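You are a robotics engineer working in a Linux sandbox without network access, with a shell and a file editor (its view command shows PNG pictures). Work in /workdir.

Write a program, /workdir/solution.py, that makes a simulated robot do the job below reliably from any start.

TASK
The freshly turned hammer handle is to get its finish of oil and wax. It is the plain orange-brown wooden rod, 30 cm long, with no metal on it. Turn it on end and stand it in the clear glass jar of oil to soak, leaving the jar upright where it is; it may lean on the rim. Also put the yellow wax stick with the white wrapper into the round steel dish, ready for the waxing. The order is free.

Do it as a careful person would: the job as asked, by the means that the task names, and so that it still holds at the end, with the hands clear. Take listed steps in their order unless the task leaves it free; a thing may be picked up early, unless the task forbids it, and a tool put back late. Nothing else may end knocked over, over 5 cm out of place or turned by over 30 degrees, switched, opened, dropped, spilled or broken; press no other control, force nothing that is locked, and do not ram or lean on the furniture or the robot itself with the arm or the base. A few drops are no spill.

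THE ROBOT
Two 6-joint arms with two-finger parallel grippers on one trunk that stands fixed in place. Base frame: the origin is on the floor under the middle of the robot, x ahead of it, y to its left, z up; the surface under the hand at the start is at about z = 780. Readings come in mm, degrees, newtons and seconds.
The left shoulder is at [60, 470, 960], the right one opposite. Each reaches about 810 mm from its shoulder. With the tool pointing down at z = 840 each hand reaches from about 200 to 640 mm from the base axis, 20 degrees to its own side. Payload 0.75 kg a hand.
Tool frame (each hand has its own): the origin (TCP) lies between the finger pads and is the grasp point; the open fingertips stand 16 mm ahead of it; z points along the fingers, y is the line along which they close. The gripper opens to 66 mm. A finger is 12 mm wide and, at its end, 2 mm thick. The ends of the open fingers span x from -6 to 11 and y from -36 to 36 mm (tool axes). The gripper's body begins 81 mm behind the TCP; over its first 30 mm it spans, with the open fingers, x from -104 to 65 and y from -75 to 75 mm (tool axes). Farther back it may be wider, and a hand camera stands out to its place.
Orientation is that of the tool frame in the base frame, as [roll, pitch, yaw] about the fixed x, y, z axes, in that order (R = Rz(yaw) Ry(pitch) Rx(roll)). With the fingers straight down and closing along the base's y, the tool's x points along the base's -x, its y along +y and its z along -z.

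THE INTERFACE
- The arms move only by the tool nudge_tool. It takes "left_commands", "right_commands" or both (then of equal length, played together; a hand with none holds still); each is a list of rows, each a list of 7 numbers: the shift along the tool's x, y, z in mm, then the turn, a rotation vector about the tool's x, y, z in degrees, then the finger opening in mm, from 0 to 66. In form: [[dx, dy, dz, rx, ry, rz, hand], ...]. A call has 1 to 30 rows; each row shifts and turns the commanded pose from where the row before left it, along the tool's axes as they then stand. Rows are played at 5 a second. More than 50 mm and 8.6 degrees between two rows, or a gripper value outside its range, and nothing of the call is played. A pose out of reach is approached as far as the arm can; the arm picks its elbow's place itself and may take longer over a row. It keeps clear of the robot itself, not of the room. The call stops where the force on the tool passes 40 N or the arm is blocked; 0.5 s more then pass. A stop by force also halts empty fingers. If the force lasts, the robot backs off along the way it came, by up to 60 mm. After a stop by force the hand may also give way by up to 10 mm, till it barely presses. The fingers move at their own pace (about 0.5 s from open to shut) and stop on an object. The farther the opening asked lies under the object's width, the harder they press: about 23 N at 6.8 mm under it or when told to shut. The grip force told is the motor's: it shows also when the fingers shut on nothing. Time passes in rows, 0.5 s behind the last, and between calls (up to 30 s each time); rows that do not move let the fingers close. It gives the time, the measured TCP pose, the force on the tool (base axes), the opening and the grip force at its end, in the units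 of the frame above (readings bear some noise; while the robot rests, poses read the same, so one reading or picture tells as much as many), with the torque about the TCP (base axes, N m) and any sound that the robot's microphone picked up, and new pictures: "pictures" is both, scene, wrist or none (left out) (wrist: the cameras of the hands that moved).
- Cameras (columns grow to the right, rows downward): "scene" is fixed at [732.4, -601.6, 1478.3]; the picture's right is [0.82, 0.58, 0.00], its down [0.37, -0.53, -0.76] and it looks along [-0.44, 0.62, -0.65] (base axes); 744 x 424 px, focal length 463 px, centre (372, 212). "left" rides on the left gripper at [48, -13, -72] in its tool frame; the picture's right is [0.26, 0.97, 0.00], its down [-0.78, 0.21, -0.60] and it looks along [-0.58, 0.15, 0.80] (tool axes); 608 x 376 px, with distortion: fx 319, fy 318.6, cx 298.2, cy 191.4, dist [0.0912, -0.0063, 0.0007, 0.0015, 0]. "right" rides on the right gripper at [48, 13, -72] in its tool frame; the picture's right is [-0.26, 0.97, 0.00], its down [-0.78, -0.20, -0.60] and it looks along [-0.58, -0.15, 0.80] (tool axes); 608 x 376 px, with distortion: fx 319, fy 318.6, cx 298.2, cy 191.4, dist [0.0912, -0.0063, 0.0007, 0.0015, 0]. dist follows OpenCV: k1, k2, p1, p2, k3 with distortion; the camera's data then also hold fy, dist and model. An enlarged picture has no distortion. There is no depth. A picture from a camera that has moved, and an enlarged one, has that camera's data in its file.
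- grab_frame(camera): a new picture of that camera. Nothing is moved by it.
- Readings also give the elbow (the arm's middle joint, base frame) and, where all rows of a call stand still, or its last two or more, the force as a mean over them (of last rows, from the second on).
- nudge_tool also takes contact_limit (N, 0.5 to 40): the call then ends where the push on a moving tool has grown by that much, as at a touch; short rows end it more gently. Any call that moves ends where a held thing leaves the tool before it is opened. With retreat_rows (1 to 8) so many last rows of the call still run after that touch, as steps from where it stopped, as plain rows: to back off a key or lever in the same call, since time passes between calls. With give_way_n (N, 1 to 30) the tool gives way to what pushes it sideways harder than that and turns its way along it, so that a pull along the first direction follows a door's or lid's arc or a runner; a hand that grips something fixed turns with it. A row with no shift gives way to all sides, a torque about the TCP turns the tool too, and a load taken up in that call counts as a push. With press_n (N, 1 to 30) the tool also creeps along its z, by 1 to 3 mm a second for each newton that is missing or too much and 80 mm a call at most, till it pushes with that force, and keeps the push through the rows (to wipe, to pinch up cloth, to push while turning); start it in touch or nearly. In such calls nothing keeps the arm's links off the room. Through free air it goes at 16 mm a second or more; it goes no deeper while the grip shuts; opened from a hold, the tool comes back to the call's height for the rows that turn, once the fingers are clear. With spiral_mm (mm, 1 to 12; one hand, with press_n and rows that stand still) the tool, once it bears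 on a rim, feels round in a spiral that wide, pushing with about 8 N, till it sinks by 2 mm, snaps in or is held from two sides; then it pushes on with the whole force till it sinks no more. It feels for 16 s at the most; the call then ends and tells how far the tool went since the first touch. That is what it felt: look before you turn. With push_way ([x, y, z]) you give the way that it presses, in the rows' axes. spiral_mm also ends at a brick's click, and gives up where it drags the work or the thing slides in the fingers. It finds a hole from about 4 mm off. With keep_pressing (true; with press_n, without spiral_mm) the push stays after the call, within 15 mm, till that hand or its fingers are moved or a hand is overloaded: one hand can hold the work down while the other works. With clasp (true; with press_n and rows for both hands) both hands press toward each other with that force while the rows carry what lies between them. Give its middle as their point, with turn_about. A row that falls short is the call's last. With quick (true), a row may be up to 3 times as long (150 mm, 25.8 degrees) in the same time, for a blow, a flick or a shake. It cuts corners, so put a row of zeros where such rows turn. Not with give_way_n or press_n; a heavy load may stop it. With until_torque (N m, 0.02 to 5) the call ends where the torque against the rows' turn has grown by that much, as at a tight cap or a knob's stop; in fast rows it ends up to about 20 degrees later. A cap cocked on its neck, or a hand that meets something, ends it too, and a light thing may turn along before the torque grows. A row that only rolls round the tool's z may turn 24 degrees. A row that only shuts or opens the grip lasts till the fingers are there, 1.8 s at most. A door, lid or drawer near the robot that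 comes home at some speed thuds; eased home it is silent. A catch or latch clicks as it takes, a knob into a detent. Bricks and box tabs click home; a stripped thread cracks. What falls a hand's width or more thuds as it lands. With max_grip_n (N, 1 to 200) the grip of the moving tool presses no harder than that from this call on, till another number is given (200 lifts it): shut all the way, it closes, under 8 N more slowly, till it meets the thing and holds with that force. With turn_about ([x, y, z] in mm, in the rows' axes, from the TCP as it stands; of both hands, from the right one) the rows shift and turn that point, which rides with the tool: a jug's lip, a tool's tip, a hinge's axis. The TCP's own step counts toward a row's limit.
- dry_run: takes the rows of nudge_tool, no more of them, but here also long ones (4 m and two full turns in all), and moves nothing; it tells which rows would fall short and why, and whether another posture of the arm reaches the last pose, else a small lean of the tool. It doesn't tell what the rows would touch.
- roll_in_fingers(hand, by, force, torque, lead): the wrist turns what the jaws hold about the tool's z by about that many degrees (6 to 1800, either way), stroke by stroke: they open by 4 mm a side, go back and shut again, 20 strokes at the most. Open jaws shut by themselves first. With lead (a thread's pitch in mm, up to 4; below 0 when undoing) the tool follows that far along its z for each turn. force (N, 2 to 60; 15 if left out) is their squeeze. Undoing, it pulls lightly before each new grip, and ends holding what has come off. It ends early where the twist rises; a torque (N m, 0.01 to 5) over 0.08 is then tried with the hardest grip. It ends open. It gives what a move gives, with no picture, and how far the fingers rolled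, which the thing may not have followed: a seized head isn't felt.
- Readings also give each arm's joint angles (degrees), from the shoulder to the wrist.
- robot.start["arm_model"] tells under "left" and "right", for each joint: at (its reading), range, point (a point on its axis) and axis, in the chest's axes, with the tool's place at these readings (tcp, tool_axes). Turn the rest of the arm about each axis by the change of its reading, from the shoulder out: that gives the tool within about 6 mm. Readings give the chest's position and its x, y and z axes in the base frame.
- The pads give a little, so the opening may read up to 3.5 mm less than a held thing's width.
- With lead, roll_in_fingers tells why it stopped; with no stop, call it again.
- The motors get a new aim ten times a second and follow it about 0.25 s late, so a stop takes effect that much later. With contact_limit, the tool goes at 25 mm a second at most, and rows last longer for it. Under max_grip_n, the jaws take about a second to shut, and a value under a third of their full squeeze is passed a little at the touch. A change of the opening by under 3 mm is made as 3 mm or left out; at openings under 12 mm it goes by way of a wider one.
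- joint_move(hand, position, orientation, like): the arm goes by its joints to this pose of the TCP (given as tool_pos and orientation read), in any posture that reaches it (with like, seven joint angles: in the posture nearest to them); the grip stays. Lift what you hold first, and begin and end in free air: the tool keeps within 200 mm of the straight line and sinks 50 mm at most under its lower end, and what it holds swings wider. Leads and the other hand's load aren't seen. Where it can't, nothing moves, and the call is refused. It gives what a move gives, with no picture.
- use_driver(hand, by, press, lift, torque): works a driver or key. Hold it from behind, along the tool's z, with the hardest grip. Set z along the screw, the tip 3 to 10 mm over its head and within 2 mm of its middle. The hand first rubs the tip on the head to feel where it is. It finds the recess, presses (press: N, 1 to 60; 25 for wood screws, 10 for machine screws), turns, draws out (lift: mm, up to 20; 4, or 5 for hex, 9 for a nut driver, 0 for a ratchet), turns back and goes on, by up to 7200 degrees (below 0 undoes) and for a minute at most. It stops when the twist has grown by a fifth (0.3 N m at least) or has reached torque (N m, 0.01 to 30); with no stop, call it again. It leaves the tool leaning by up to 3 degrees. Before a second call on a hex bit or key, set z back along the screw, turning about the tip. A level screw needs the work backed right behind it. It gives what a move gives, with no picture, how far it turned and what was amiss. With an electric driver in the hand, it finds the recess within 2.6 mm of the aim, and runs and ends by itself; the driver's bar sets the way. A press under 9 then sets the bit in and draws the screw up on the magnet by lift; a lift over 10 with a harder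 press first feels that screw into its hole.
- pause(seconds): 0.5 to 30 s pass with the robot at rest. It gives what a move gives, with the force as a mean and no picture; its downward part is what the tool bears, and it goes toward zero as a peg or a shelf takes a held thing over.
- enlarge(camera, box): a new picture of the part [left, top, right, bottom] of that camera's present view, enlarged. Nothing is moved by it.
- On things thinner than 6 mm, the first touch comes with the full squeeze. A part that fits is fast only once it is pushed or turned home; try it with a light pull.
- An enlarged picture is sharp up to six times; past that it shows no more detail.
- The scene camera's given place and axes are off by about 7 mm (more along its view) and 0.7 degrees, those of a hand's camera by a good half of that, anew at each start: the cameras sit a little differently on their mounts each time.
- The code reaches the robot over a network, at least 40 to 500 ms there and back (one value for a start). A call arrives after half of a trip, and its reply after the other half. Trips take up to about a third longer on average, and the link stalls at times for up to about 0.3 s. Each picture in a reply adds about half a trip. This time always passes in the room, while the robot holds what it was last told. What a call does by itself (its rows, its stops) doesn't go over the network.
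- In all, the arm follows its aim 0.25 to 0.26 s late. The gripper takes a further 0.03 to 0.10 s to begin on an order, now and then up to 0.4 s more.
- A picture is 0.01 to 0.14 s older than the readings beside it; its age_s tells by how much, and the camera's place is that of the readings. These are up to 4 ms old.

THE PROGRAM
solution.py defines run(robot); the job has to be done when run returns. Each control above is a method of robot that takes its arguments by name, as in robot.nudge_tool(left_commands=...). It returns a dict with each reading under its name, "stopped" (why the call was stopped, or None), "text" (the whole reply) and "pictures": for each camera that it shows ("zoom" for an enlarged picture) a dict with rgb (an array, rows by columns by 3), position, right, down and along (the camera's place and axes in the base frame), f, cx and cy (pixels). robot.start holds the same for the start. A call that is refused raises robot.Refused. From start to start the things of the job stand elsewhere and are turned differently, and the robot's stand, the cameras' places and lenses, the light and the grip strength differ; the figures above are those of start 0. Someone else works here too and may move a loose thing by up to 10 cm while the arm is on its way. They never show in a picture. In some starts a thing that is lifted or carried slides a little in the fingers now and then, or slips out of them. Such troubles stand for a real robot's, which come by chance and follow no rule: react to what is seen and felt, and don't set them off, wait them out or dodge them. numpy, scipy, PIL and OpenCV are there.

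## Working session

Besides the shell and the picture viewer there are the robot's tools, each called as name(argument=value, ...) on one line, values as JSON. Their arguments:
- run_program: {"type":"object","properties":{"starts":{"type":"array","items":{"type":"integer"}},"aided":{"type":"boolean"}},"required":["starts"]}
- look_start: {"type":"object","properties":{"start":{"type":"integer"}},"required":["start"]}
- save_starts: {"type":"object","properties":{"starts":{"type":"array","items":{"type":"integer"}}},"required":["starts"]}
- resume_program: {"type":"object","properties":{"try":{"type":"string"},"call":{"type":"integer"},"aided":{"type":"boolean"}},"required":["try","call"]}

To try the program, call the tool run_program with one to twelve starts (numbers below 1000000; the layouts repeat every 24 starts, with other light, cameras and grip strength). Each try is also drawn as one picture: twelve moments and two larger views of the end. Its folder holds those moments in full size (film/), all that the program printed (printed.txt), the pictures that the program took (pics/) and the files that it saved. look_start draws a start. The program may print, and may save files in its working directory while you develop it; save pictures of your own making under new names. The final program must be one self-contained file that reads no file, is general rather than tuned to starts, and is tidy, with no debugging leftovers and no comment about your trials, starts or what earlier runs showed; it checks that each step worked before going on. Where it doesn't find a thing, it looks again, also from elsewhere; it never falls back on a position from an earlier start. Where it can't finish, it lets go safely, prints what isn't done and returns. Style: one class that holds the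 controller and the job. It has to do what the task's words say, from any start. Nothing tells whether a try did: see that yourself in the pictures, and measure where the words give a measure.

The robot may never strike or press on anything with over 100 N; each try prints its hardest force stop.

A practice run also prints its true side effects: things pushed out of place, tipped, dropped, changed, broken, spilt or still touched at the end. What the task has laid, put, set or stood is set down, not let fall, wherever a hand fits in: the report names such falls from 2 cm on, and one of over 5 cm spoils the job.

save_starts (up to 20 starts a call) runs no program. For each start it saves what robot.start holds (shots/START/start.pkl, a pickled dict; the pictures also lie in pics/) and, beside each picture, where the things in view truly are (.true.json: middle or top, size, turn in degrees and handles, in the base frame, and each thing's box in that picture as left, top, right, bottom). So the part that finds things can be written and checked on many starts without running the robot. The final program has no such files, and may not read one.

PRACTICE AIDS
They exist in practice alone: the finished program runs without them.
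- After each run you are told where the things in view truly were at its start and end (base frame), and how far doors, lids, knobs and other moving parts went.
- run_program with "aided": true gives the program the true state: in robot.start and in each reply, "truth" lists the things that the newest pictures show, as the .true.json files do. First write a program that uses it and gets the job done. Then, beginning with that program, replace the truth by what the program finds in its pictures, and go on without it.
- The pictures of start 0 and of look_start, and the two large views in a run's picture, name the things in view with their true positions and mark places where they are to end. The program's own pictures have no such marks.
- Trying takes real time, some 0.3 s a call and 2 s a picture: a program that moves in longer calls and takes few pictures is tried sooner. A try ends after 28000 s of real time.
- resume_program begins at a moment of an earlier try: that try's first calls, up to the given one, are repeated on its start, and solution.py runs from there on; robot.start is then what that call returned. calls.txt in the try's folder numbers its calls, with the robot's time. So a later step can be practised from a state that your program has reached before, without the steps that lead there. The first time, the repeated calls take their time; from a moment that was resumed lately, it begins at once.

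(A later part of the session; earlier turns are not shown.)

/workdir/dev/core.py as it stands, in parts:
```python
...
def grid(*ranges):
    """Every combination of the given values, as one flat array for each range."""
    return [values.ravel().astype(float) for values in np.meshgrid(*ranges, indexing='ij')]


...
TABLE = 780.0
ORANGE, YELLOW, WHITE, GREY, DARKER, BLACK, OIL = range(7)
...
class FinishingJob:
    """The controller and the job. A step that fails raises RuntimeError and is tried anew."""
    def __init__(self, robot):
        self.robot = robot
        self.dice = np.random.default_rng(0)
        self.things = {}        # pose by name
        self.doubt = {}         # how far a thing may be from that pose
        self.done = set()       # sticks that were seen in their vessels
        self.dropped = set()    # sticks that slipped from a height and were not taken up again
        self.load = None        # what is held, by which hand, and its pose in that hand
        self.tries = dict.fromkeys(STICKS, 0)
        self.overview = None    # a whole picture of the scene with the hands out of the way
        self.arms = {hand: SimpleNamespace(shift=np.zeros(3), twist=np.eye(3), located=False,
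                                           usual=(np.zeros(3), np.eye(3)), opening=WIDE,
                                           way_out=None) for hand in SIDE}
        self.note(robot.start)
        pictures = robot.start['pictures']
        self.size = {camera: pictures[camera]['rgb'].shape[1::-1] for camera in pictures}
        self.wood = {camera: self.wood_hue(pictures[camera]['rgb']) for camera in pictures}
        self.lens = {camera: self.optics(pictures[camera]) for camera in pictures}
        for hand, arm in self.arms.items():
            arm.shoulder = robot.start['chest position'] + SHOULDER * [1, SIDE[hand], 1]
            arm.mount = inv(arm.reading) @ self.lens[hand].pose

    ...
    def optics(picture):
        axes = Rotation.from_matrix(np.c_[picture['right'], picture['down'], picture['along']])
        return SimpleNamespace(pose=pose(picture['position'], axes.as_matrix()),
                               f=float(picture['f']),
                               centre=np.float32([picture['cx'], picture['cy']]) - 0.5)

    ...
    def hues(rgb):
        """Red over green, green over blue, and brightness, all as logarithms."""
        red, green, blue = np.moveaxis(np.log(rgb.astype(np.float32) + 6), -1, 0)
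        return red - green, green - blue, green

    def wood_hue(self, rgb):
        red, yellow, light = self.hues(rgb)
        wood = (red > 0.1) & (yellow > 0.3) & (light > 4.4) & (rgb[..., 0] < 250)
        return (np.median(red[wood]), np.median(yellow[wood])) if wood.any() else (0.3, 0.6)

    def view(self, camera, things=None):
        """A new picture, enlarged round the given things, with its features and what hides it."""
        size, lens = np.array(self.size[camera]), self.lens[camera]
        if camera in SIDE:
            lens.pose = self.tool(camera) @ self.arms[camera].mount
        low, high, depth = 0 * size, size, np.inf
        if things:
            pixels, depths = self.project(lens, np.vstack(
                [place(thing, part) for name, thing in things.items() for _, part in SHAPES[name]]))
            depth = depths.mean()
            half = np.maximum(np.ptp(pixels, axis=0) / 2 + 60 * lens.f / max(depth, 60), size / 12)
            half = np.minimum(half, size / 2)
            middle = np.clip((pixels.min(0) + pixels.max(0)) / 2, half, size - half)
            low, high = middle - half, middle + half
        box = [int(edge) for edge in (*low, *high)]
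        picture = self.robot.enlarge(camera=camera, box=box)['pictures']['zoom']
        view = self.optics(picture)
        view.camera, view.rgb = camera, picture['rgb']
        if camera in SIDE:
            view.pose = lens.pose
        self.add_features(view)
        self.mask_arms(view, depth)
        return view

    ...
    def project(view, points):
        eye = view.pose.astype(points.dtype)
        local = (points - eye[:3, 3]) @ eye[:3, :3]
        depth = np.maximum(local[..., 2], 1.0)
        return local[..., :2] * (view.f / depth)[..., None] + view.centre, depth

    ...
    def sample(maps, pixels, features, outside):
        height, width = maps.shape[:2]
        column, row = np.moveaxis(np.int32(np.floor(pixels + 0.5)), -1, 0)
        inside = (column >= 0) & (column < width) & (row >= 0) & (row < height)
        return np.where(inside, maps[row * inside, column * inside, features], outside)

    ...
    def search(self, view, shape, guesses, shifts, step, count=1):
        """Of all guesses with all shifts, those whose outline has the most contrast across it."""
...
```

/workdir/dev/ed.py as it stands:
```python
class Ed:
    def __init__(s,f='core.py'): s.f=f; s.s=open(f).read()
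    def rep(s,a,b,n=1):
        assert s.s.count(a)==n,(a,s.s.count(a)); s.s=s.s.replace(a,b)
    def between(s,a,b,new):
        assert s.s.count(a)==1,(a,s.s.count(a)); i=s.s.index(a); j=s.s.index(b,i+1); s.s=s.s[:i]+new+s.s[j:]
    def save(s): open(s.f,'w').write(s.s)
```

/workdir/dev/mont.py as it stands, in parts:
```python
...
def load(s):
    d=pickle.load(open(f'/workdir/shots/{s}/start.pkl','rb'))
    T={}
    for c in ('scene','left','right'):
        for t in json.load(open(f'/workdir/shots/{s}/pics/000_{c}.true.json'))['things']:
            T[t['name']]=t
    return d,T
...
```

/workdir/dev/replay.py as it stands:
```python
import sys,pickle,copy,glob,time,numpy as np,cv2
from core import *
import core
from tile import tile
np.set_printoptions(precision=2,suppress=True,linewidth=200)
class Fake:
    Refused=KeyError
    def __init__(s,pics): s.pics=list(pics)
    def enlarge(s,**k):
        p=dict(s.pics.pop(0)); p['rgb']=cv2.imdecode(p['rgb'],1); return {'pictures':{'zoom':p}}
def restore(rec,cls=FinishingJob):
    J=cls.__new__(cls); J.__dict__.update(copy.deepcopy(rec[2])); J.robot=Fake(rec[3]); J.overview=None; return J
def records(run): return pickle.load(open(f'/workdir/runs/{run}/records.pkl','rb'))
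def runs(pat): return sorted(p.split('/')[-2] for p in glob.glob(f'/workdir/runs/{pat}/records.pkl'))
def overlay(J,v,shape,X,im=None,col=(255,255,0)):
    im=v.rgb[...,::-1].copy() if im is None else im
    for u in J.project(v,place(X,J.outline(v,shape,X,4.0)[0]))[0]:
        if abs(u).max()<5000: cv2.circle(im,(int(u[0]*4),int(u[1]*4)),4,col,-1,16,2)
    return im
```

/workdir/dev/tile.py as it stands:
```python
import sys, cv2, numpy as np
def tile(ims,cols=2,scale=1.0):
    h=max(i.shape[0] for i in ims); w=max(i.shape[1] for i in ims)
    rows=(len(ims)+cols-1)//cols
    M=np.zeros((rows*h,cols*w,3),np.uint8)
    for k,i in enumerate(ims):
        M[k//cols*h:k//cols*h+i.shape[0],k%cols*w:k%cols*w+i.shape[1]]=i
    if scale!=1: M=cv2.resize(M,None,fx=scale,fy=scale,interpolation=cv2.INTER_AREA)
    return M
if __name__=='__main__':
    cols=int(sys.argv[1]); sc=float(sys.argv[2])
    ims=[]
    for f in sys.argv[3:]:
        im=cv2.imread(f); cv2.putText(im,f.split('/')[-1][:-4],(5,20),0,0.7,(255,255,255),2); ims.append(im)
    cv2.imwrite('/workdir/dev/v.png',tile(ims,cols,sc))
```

```bash
cd /workdir; grep -v "bias\|push" runs/036_start325/log.txt | cut -c1-200 | sed -n 3,110p
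```

```text
   #8 swing l [ 25.4 -27.7 108.8  -0.   98.9   0.4] -> [ 0.3 -1.  -0.3 -0.1 -0.2  0.1] at [ 248.3  380.1 1105. ] gap 66.0 t 7.8
   #9 swing r [ 25.3 -27.7 108.8  -0.   98.9   0.3] -> [ 0.4 -0.9 -0.4  0.   0.4  0.7] at [ 246.7 -380.1 1105.1] gap 66.0 t 9.6
   #14 fingers l 66.0 -> 66.0 0.0
   #15 swing l [ 42.1  -2.8 103.3   5.   65.3 -19.5] -> [-0.2 -2.1  0.7 -0.3  0.7  0.4] at [ 333.8  203.9 1024.4] gap 66.0 t 15.3
[2] #17 find('dish', None) -> None: s:d 0.49/1.00 s:d 0.49/1.00 s:d 0.49/1.00 s:d 0.49/1.00 s:d 0.19/1.00 s:d 0.49/1.00 s:d 0.48/1.00 s:d 0.17/1.00 l:d 0.88/1.00
      at [451.8 121.5 780. ] [100.   0.   0.] False
[3] #22 find('wax', None) -> None: s:w 0.64/1.00 s:w 0.15/1.00 s:w 0.22/1.00 s:w 0.12/1.00 s:w 0.11/1.00 s:w 0.03/1.00 s:w 0.19/1.00 s:w 0.05/1.00 s:w 0.19/1.00 s:w 0.20/1.00 s:w 0.17/1.00
      at [ 600.7 -134.2  791. ] [66.6 74.6  0. ] False
[4] #23 find('jar', None) -> None: s:j 0.83/1.00
      at [623.  -20.5 780. ] [100.   0.   0.] False
   #29 swing l [ 25.4 -27.7 108.8  -0.   98.9   0.4] -> [ 0.3 -1.  -0.1  0.  -0.4 -0.2] at [ 248.4  379.5 1104.1] gap 66.0 t 45.0
   #35 fingers l 66.0 -> 66.0 0.1
   #36 swing l [ 42.1  -2.8 103.3   5.   65.3 -19.5] -> [-0.3 -2.1  0.7 -0.   0.5  0.2] at [ 334.1  203.4 1024.4] gap 66.0 t 66.8
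   #43 swing l [ 25.4 -27.7 108.8  -0.   98.9   0.4] -> [ 0.3 -1.  -0.2  0.  -0.4 -0.5] at [ 248.   379.7 1104.6] gap 66.0 t 82.5
   #43 fingers r 66.0 -> 66.0 0.0
   #44 swing r [ 42.3  -2.8 102.4   4.9  66.1 -19.1] -> [-0.1 -2.1  0.7 -0.4  0.6  0.3] at [ 333.9 -201.9 1028.6] gap 66.0 t 84.2
   #51 swing r [ 25.3 -27.7 108.8  -0.   98.9   0.3] -> [ 0.3 -1.1 -0.2  0.  -0.5 -0.4] at [ 248.7 -379.4 1104.9] gap 66.0 t 96.5
   #51 fingers l 66.0 -> 66.0 0.0
   #52 swing l [ 40.6  30.7  55.4   5.   79.8 -19.7] -> [-0.2 -1.8  0.7 -0.1  0.6 -0. ] at [ 465.4  102.8 1027.2] gap 66.0 t 98.8
   #59 swing l [ 25.4 -27.7 108.8  -0.   98.9   0.4] -> [ 0.1 -1.  -0.3  0.1 -0.3 -0.6] at [ 248.5  379.5 1105.1] gap 66.0 t 113.5
   #59 fingers r 66.0 -> 66.0 0.1
   #60 swing r [ 40.8  31.   54.    4.9  80.8 -19.4] -> [-0.1 -1.8  0.9 -0.1  0.5  0.4] at [ 464.3 -100.8 1031.6] gap 66.0 t 115.8
   #67 swing r [ 25.3 -27.7 108.8  -0.   98.9   0.3] -> [ 0.4 -0.9 -0.4 -0.1 -0.2 -0.3] at [ 248.6 -379.5 1105.5] gap 66.0 t 128.4
   #67 fingers l 66.0 -> 66.0 0.1
   #68 swing l [62.4 15.6 79.1 -0.7 70.3  2.6] -> [-0.1 -1.9  0.7  0.1  0.6 -0.1] at [ 286.3   44.1 1026.7] gap 66.0 t 130.4
   #75 swing l [ 25.4 -27.7 108.8  -0.   98.9   0.4] -> [ 0.3 -1.  -0.3 -0.2 -0.3  0. ] at [ 248.5  380.1 1105.1] gap 66.0 t 146.2
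   #75 fingers r 66.0 -> 66.0 0.2
   #76 swing r [62.6 15.9 77.9 -0.7 71.2  2.7] -> [-0.2 -2.1  1.1  0.1  0.4 -0.3] at [ 285.7  -42.8 1030.4] gap 66.0 t 148.2
   #83 swing r [ 25.3 -27.7 108.8  -0.   98.9   0.3] -> [ 0.1 -1.2 -0.1 -0.1 -0.6  0.2] at [ 248.8 -380.2 1104.8] gap 66.0 t 160.1
   #83 fingers l 66.0 -> 66.0 0.1
   #84 swing l [30.8  0.5 93.1 -0.9 81.5 10.9] -> [-0.1 -2.1  0.6  0.   0.7 -0.1] at [ 380.4  283.3 1051.6] gap 66.0 t 161.7
   #91 swing l [ 25.4 -27.7 108.8  -0.   98.9   0.4] -> [ 0.2 -0.8 -0.5 -0.2 -0.2  0.1] at [ 249.3  380.  1105.3] gap 66.0 t 172.9
   #91 fingers r 66.0 -> 66.0 0.0
   #92 swing r [30.9  0.9 91.9 -1.  82.4 11. ] -> [-0.  -2.   0.7  0.2  0.5 -0.2] at [ 382.1 -281.  1054.7] gap 66.0 t 174.6
[5] #95 find('handle', None) -> None: s:h 0.39/1.00 s:h 0.41/1.00 s:h 0.42/1.00 s:h 0.41/1.00 s:h 0.37/1.00 s:h 0.36/1.00 s:h 0.43/1.00 s:h 0.42/1.00 s:h 0.22/1.00 s:h 0.23/1.00 s:h 0.37/1.00 s:h 0.37
      at [ 388.1 -255.4  796.3] [ 7.6 99.7  0. ] False
[6] #96 look({}, ['left'], True) -> True: l:d 0.93/0.46 l:d 0.33/0.44 l:d 0.29/0.62 l:w 0.02/0.01 l:j 0.66/0.63 l:j 0.73/0.61 l:j 0.53/0.58 l:h 0.00/0.00
[7] #97 look({}, ['right'], True) -> True: r:d 0.10/0.23 r:d 0.09/0.05 r:d 0.08/0.07 r:w 0.79/1.00 r:j 0.84/0.47 r:j 0.56/0.51 r:j 0.58/0.61 r:h 0.91/0.45
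GRASP wax right at 0 tilt 30 lean 0 x1.0 flip 0 0.9s
   #98 swing l [ 19.8 -25.8 107.9   3.8 101.7   0.5] -> [ 0.2 -2.3  0.7 -0.2 -0.3  0. ] at [ 243.4  382.7 1104.1] gap 66.0 t 189.1
   #99 fingers r 44 -> 43.9 0.0
   #100 swing r [ 28.1  33.7  72.4   9.4  39.  160.7] -> [ 0.1 -1.8  1.   0.   0.1 -0.6] at [ 582.1 -153.8  940.8] gap 43.9 t 194.1
[8] #102 refresh() -> False: s:w 0.65/1.00 s:w 0.12/1.00 s:j 0.84/1.00
[9] #104 look({'wax': 17.5}, ['right'], True) -> True: r:w 0.91/0.98 r:d 0.06/0.11 r:d 0.06/0.16 r:d 0.00/0.03 r:j 0.45/0.47 r:j 0.24/0.59 r:j 0.39/0.30 r:h 0.00/0.06
[10] #107 look({'wax': 17.5}, ['right'], True) -> True: r:w 0.96/0.86 r:d 0.00/0.00 r:j 0.14/0.20 r:h 0.00/0.00
   #109 fingers r 0 -> 23.5 28.6
PUT
[11] #112 refresh() -> False: s:j 0.82/1.00
SPOT True 16774.8
SETBACK RuntimeError('the right hand cannot bring the wax any further')
PUT
[12] #113 refresh() -> False: s:j 0.82/1.00
SPOT True 16774.8
SETBACK RuntimeError('the right hand cannot bring the wax any further')
PUT
[13] #114 refresh() -> False: s:j 0.82/1.00
SPOT True 16774.8
SETBACK RuntimeError('the right hand cannot bring the wax any further')
PUT
[14] #115 refresh() -> False: s:j 0.81/1.00
SPOT True 16774.8
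SETBACK RuntimeError('the right hand cannot bring the wax any further')
SPOT False 16774.0
   #124 fingers r 44 -> 44.2 0.1
   #127 swing r [ 22.7 -25.7 106.4   1.9 101.    4.5] -> [ 0.1 -1.1 -0.2  0.1 -0.3  0.2] at [ 248.  -380.  1104.9] gap 44.2 t 308.8
   #139 fingers l 66.0 -> 66.0 0.0
   #140 swing l [ 39.5  -0.7 100.6   8.3  70.8 -18.1] -> [-0.3 -2.1  0.8 -0.2  0.6  0.1] at [ 333.7  203.9 1024. ] gap 66.0 t 319.7
[15] #141 find('dish', None) -> None: s:d 0.50/1.00 s:d 0.47/1.00 s:d 0.48/1.00 s:d 0.49/1.00 s:d 0.48/1.00 s:d 0.49/1.00 s:d 0.17/1.00 s:d 0.44/1.00 s:d 0.25/1.00 s:d 0.24/1.00 l:d 0.87/1.00
      at [470.5 103.8 780. ] [100.   0.   0.] False
   #147 swing l [ 19.8 -25.8 107.9   3.8 101.7   0.5] -> [ 0.2 -1.  -0.3  0.1 -0.4 -0.3] at [ 248.7  379.8 1104.5] gap 66.0 t 327.4
   #153 fingers l 66.0 -> 66.0 0.1
   #154 swing l [ 39.5  -0.7 100.6   8.3  70.8 -18.1] -> [-0.3 -2.2  0.9 -0.2  0.4  0.1] at [ 334.   203.6 1024.2] gap 66.0 t 334.9
[16] #160 find('wax', None) -> None: s:w 0.44/1.00 s:w 0.06/1.00 s:w 0.09/1.00 s:w 0.03/1.00 s:w 0.20/1.00 s:w 0.11/1.00 s:w 0.05/1.00 s:w 0.05/1.00 s:w 0.21/1.00 s:w 0.23/1.00 s:w 0.30/1.00 s:w 0.40/
      at [ 580.2 -165.6  791. ] [83.4 55.2  0. ] False
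[17] #161 find('jar', None) -> None: s:j 0.82/1.00
      at [623.8 -20.6 780. ] [100.   0.   0.] False
   #168 swing l [ 19.8 -25.8 107.9   3.8 101.7   0.5] -> [ 0.4 -0.8 -0.3 -0.  -0.2 -0.2] at [ 248.7  379.4 1104. ] gap 66.0 t 362.4
   #175 fingers l 66.0 -> 66.0 0.1
   #176 swing l [ 39.5  -0.7 100.6   8.3  70.8 -18.1] -> [-0.3 -2.2  0.9 -0.2  0.5  0.1] at [ 333.9  203.9 1024. ] gap 66.0 t 381.2
   #184 swing l [ 19.8 -25.8 107.9   3.8 101.7   0.5] -> [ 0.3 -1.  -0.2  0.1 -0.4 -0.3] at [ 248.6  379.1 1104.2] gap 66.0 t 394.6
   #185 fingers r 66.0 -> 66.0 0.1
   #186 swing r [ 40.9  -1.1  99.2   6.6  70.  -14.6] -> [-0.2 -2.1  0.7 -0.2  0.7  0.3] at [ 332.9 -202.  1028.5] gap 66.0 t 398.2
   #194 swing r [ 22.7 -25.7 106.4   1.9 101.    4.5] -> [ 0.2 -1.  -0.2  0.1 -0.3 -0.3] at [ 248.6 -379.5 1104.6] gap 66.0 t 410.8
   #194 fingers l 66.0 -> 66.0 0.1
   #195 swing l [47.2 32.8 51.6  2.6 83.6 11.7] -> [-0.1 -1.7  0.6 -0.1  0.7  0. ] at [ 425.1   55.5 1027.4] gap 66.0 t 413.1
[18] #197 find('handle', None) -> None: s:h 0.40/1.00 s:h 0.30/1.00 s:h 0.41/1.00 s:h 0.37/1.00 s:h 0.40/1.00 s:h 0.44/1.00 s:h 0.38/1.00 s:h 0.40/1.00 s:h 0.35/1.00 s:h 0.32/1.00 s:h 0.24/1.00 s:h 0.
      at [ 407.6 -257.8  796.3] [  2.4 100.    0. ] False
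GRASP wax right at 13 tilt 20 lean 0 x-1.0 flip 0 0.9s
   #198 swing l [ 19.8 -25.8 107.9   3.8 101.7   0.5] -> [-0.  -1.  -0.3 -0.  -0.2 -0.2] at [ 248.7  380.6 1104.5] gap 66.0 t 421.6
   #199 fingers r 44 -> 43.9 0.1
   #200 swing r [26.9 33.8 68.3  7.6 56.  -5.6] -> [ 0.1 -1.8  0.7 -0.5  0.6  0.4] at [ 557.9 -181.2  940.2] gap 43.9 t 425.8
[19] #201 refresh() -> False: s:j 0.82/1.00
[20] #203 look({'wax': 41}, ['right'], True) -> True: r:w 0.82/0.67 r:d 0.00/0.05 r:d 0.00/0.03 r:d 0.00/0.00 r:j 0.22/0.61 r:j 0.28/0.48 r:j 0.24/0.46 r:h 0.00/0.00
[21] #205 look({'wax': 41}, ['right'], True) -> True: r:w 0.89/0.64 r:d 0.00/0.00 r:j 0.18/0.25 r:h 0.00/0.00
   #210 fingers r 0 -> 24.1 29.0
PUT
[22] #213 refresh() -> False: s:j 0.82/1.00
   #213 fingers l 66.0 -> 66.0 0.0
   #214 swing l [ 46.4  -5.6 120.   -0.2  41.8  14.6] -> [-0.1 -2.1 -0.3  0.2  0.6 -0.3] at [324.1 185.9 973.8] gap 66.0 t 449.2
[23] #216 look({'dish': 18}, ['scene', 'left'], False) -> True: s:d 0.48/1.00 l:d 0.93/1.00 l:d 0.20/1.00 l:d 0.25/1.00
      held [14.6 -0.   3.6] axis [-94.   -0.   34.1] rel [ 113.  -252.1   70.6] dir [81.6 57.8  0.1]
   #217 swing r [33.5 31.2 72.2 16.5 50.  -7.7] -> [-0.2  0.8 -0.6 -0.2  0.8  0. ] at [ 520.4 -105.3  932.2] gap 24.1 t 453.4
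   #218 swing r [ 51.2  51.2  51.5  21.9  26.2 -21.1] -> [-0.1 -1.6  0.9 -0.3  0.6  0.4] at [476.6 113.9 921.2] gap 24.1 t 454.9
[24] #221 look({'wax': 60, 'dish': 18}, ['scene', 'left', 'right'], False) -> True: s:w 0.51/0.71 s:d 0.54/0.82 l:w 0.80/0.67 l:d 0.92/1.00 r:w 0.30/0.77 r:d 0.01/0.20 r:d 0.00/0.00 r:d 0.04/0.27
      held [15.1 -0.   3.1] axis [-96.6   0.   25.9] rel [ 25.4   4.3 126.6] dir [32.9 69.6 63.8]
      berth [33.8 72.4 60.2] cost [3.9 4.1]
[25] #228 look({'wax': 60, 'dish': 18}, ['scene', 'left', 'right'], False) -> True: s:w 0.49/0.60 s:d 0.54/0.81 l:w 0.63/0.65 l:d 0.89/0.82 r:w 0.28/0.50 r:d 0.04/0.26
      held [16.7  0.   2.6] axis [-96.3   0.   26.9] rel [  4.6   6.6 107.1] dir [34.2 73.7 58.3]
```

```bash
cd /workdir; grep -B7 -A8 "stopped" runs/036_start168/log.txt | cut -c1-200 | head -30; echo; grep -v "bias\|push" runs/036_start164/log.txt | grep -B12 -A8 SETBACK | cut -c1-220
```

```text
[11] #30 refresh() -> False: s:d 0.78/0.74 s:j 0.84/0.62 s:h 0.99/1.00 s:h 0.71/1.00
   #30 fingers l 66.0 -> 66.0 0.1
   #31 swing l [ 95.5  -4.4 121.6 -32.1  64.5  95.8] -> [-0.4 -2.  -0.4  0.6  0.4 -0.6] at [110.1 150.5 971.2] gap 66.0 t 45.2
[12] #33 look({'dish': 18}, ['scene', 'left'], False) -> True: s:d 0.77/0.73 l:d 0.94/1.00 l:d 0.22/1.00 l:d 0.23/1.00
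      bias l [-21.2  -0.1   6.5] [ 0.8  3.1 -2.8] r [-8.9  7.4 -3.2] [-0.9 -1.3 -5.5]
      held [18.5 -0.  22.3] axis [94.   0.  34.1] rel [ 277.3 -168.5   63.9] dir [33.9 94.1  0.2]
   #34 swing r [41.9 34.6 46.1  4.  77.8 88.2] -> [-0.2  1.2 -0.8 -0.2  0.2  0.1] at [ 483.8  -59.6 1025.2] gap 24.1 t 49.2
   #35 stopped: stopped (right hand): the force on the tool passed its limit at 40 N (the readings are fro
SETBACK RuntimeError('the right arm was stopped: stopped (right hand): the force on the tool passed its limit at 40 N (the readings are from after the stop); the commanded pose is now the measured one
PUT
[13] #38 refresh() -> False: s:d 0.80/0.82 s:j 0.79/1.00 s:h 0.99/1.00 s:h 0.70/1.00
   #38 fingers l 66.0 -> 66.0 0.0
   #39 swing l [105.    1.3 127.  -45.6  64.  115.8] -> [-0.2 -2.  -0.3  0.5  0.3 -0. ] at [ 86.8 153.1 937.4] gap 66.0 t 55.9
[14] #41 look({'dish': 18}, ['scene', 'left'], False) -> True: s:d 0.80/0.82 l:d 0.93/0.86 l:d 0.26/0.85 l:d 0.23/0.67
      bias l [-22.5   0.6   2.3] [ 0.4  2.7 -2.9] r [-8.9  7.4 -3.2] [-0.9 -1.3 -5.5]
      held [18.5 -0.  22.3] axis [94.   0.  34.1] rel [  0.7   0.8 107.9] dir [-19.3 -70.2 -68.5]
[15] #44 look({'wax': 60, 'dish': 18}, ['scene', 'left', 'right'], False) -> True: s:w 0.91/0.63 s:d 0.82/0.75 l:w 0.65/0.91 l:d 0.91/0.85 r:w 0.62/0.43 r:d 0.58/0.26 r:d 0.18/0.35 r:d 0.16/0.21

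      berth [28.4 77.9 55.9] cost [  0.4 128.7]
[23] #86 look({'wax': 24, 'dish': 18}, ['scene', 'right', 'left'], False) -> True: s:w 0.46/0.70 s:d 0.91/0.68 r:w 0.36/0.60 r:d 0.89/0.77 l:w 0.52/0.37 l:d 0.63/0.25
      held [ 7.7  0.  12.7] axis [-89.3  -0.  -45. ] rel [-4.8  6.9 67.8] dir [35.  75.7 55.2]
      berth [35.  75.1 55.9] cost [ 0.5 62.9]
[24] #90 look({'wax': 24, 'dish': 18}, ['scene', 'right', 'left'], False) -> False: s:w 0.41/0.71 s:d 0.89/0.67 r:w 0.41/0.59 r:d 0.89/0.77 l:w 0.44/0.42 l:d 0.65/0.26
      held [ 7.7  0.  12.7] axis [-89.3  -0.  -45. ] rel [ 4.   9.  66.8] dir [34.6 75.9 55.2]
   #93 swing r [ 26.1 -25.6 106.2   0.4  98.4   2.2] -> [ 0.3 -0.6 -0.3 -0.2 -0.2  0.1] at [ 249.1 -380.  1103.6] gap 66.0 t 153.7
   #94 swing l [ 29.6  17.3  91.6  -3.5  72.4 123.3] -> [ 0.2 -0.5  0.5  0.1 -0.1 -0.3] at [421.  275.4 937.4] gap 24.0 t 155.1
[25] #95 find('dish', None) -> None: s:d 0.89/1.00
      at [350.2 173.3 780. ] [100.   0.   0.] False
[26] #97 look({'wax': 60}, ['scene', 'left'], False) -> True: s:w 0.47/0.72 l:w 0.87/0.41
      held [ 7.2  0.  13.4] axis [-88.5  -0.  -46.6] rel [ 69.7  96.3 143.6] dir [13.6 81.4 56.5]
SETBACK RuntimeError('the wax or the dish was not where expected')
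PUT
[27] #100 refresh() -> False: s:d 0.89/1.00 s:j 0.78/1.00 s:h 0.94/1.00 s:h 0.53/1.00
   #100 fingers r 66.0 -> 66.0 0.1
   #101 swing r [71.3 23.5 80.3 -6.5 48.7 15.3] -> [-0.1 -2.   0.6  0.1  0.7 -0.3] at [244.   37.8 971.3] gap 66.0 t 164.7
[28] #103 look({'dish': 18}, ['scene', 'right'], False) -> True: s:d 0.88/1.00 r:d 0.88/1.00 r:d 0.19/0.98 r:d 0.20/0.82
      held [ 7.2  0.  13.4] axis [-88.5  -0.  -46.6] rel [ 73.   96.4 145. ] dir [13.2 81.5 56.4]
   #104 swing l [ 44.7  17.4  97.8  -3.7  63.6 117.1] -> [-0.2 -0.2 -0.2  0.   0.1  0.2] at [357.8 187.6 908.9] gap 24.0 t 167.8
[29] #107 look({'wax': 60, 'dish': 18}, ['scene', 'right', 'left'], False) -> True: s:w 0.47/0.75 s:d 0.90/0.87 r:w 0.67/0.53 r:d 0.88/0.85 l:w 0.39/0.47 l:d 0.73/0.32 l:d 0.15/0.35 l:d 0.09/0.17
```

```bash
cd /workdir/dev; cat > t_hue.py <<'E'
from replay import *
import json
run=sys.argv[1]
R=records(run); J=restore(R[2]); d=f'/workdir/runs/{run}'
print(J.wood)
p=json.load(open(d+'/pics/003_zoom.json')); p['rgb']=cv2.imencode('.png',cv2.imread(d+'/pics/003_zoom.png')[...,::-1])[1]
J.robot=Fake([p]); v=J.view('scene')
cv2.imwrite('/tmp/a0.png',v.rgb[...,::-1]); cv2.imwrite('/tmp/a1.png',np.uint8(v.bare*255))
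for k,f in enumerate((ORANGE,GREY)): cv2.imwrite(f'/tmp/a{k+2}.png',np.uint8(v.maps[...,f]*255))
E
python3 t_hue.py 036_start325; cd ..; python3 dev/tile.py 2 1 /tmp/a{0,1,2,3}.png
```

```text
{'scene': (np.float32(0.2789483), np.float32(0.3579402)), 'right': (np.float32(0.2264533), np.float32(0.51957846)), 'left': (np.float32(0.25254154), np.float32(0.5175824))}
```

View /workdir/dev/v.png

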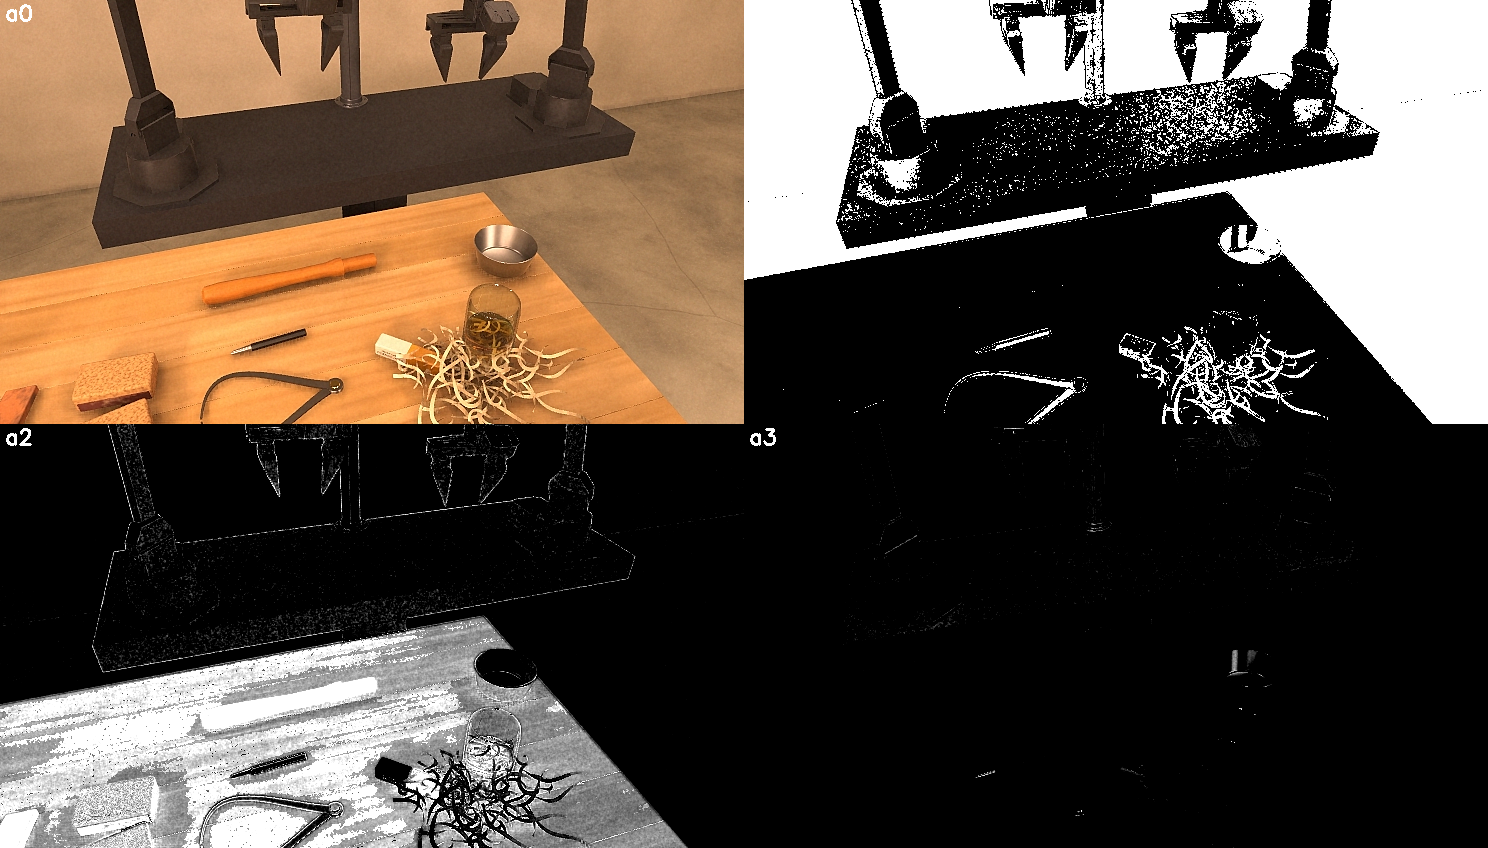

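```bash
cd /workdir/dev; python3 - <<'E'
from ed import Ed
e=Ed('core.py')
e.between("    def wood_hue(self, rgb):","    def view(self, camera",
'''    def wood_hue(self, lens, rgb):
        """The hues of the bench, from the part of a picture that shows its middle."""
        bench = np.transpose(grid(range(300, 600, 4), range(-350, 150, 4), [TABLE]))
        pixels = self.project(lens, bench)[0]
        colours = np.transpose([self.sample(rgb, pixels, channel, 0) for channel in range(3)])
        red, yellow, light = self.hues(colours)
        wood = (red > 0.1) & (yellow > 0.3) & (light > 4.4) & (colours[:, 0] < 250)
        return (np.median(red[wood]), np.median(yellow[wood])) if wood.any() else (0.3, 0.6)

''')
e.rep("""        self.wood = {camera: self.wood_hue(pictures[camera]['rgb']) for camera in pictures}
        self.lens = {camera: self.optics(pictures[camera]) for camera in pictures}
""","""        self.lens = {camera: self.optics(pictures[camera]) for camera in pictures}
        self.wood = {camera: self.wood_hue(self.lens[camera], pictures[camera]['rgb'])
                     for camera in pictures}
""")
e.save()
E
cat > t_hue2.py <<'E'
from replay import *
import json,re,core_v10
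seen={}
for f in sorted(glob.glob('/workdir/runs/*/pics/000_scene.png')+glob.glob('/workdir/shots/*/pics/*scene.png')):
    m=re.search(r'start(\d+)|shots/(\d+)',f); s=int(m[1] or m[2])
    if s not in seen: seen[s]=f
N=FinishingJob.__new__(FinishingJob); O=core_v10.FinishingJob.__new__(core_v10.FinishingJob)
rows=[]
bench = np.transpose(grid(range(300, 600, 4), range(-350, 150, 4), [TABLE]))
for s,f in sorted(seen.items()):
    for cam in ('scene','left','right'):
        g=f.replace('scene',cam); rgb=cv2.imread(g)[...,::-1]; lens=N.optics(json.load(open(g[:-3]+'json')))
        a,b=np.array(O.wood_hue(rgb)),np.array(N.wood_hue(lens,rgb))
        px=N.project(lens,bench)[0]; c=np.transpose([N.sample(rgb,px,k,0) for k in range(3)]); inside=c.sum(1)>0
        r,y,l=N.hues(c); ok=(r>0.1)&(y>0.3)&(l>4.4)&(c[:,0]<250)
        rows.append((s,cam,a,b,inside.mean(),ok.sum()/max(inside.sum(),1),(c[inside,0]>=250).mean(),np.median(l[inside])))
print(len(seen))
for r in rows:
    if abs(r[2]-r[3]).max()>0.035 or r[4]<0.2 or r[5]<0.4: print(r[0],r[1],r[2],r[3],*np.round(r[4:],2))
B=np.array([r[3] for r in rows]); print(B.min(0),B.max(0), min(r[7] for r in rows))
E
python3 t_hue2.py
```

```text
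260
70 scene [0.26 0.55] [0.29 0.61] 1.0 0.83 0.07 5.11
72 right [0.28 0.54] [0.29 0.55] 0.99 0.29 0.48 5.25
90 scene [0.25 0.51] [0.25 0.53] 1.0 0.16 0.81 5.48
91 left [0.28 0.51] [0.29 0.53] 0.67 0.2 0.43 5.14
123 right [0.25 0.55] [0.25 0.55] 0.91 0.33 0.46 5.28
124 scene [0.29 0.55] [0.32 0.6 ] 1.0 0.9 0.0 4.9
130 right [0.33 0.64] [0.34 0.66] 0.99 0.17 0.59 5.25
224 right [0.25 0.5 ] [0.25 0.5 ] 0.91 0.37 0.36 5.21
242 left [0.36 0.58] [0.39 0.64] 0.8 0.5 0.1 4.88
256 scene [0.26 0.57] [0.28 0.61] 1.0 0.88 0.01 4.93
325 scene [0.28 0.36] [0.45 0.68] 1.0 0.59 0.32 5.03
[0.13 0.39] [0.45 0.68] 4.1743875
```

```bash
cd /workdir/dev && ./build.sh && wc -l ../solution.py core.py && awk 'length>100' core.py | head; cat build.sh
```

```text
  1577 ../solution.py
  1473 core.py
  3050 total
#!/bin/bash
cd /workdir/dev
if [ "$1" = final ]; then cp core.py ../solution.py; elif [ "$1" = fault ]; then cat core.py wrap.py fault.py > ../solution.py; else cat core.py wrap.py > ../solution.py; fi
python3 -c "import ast;ast.parse(open('/workdir/solution.py').read())"
```

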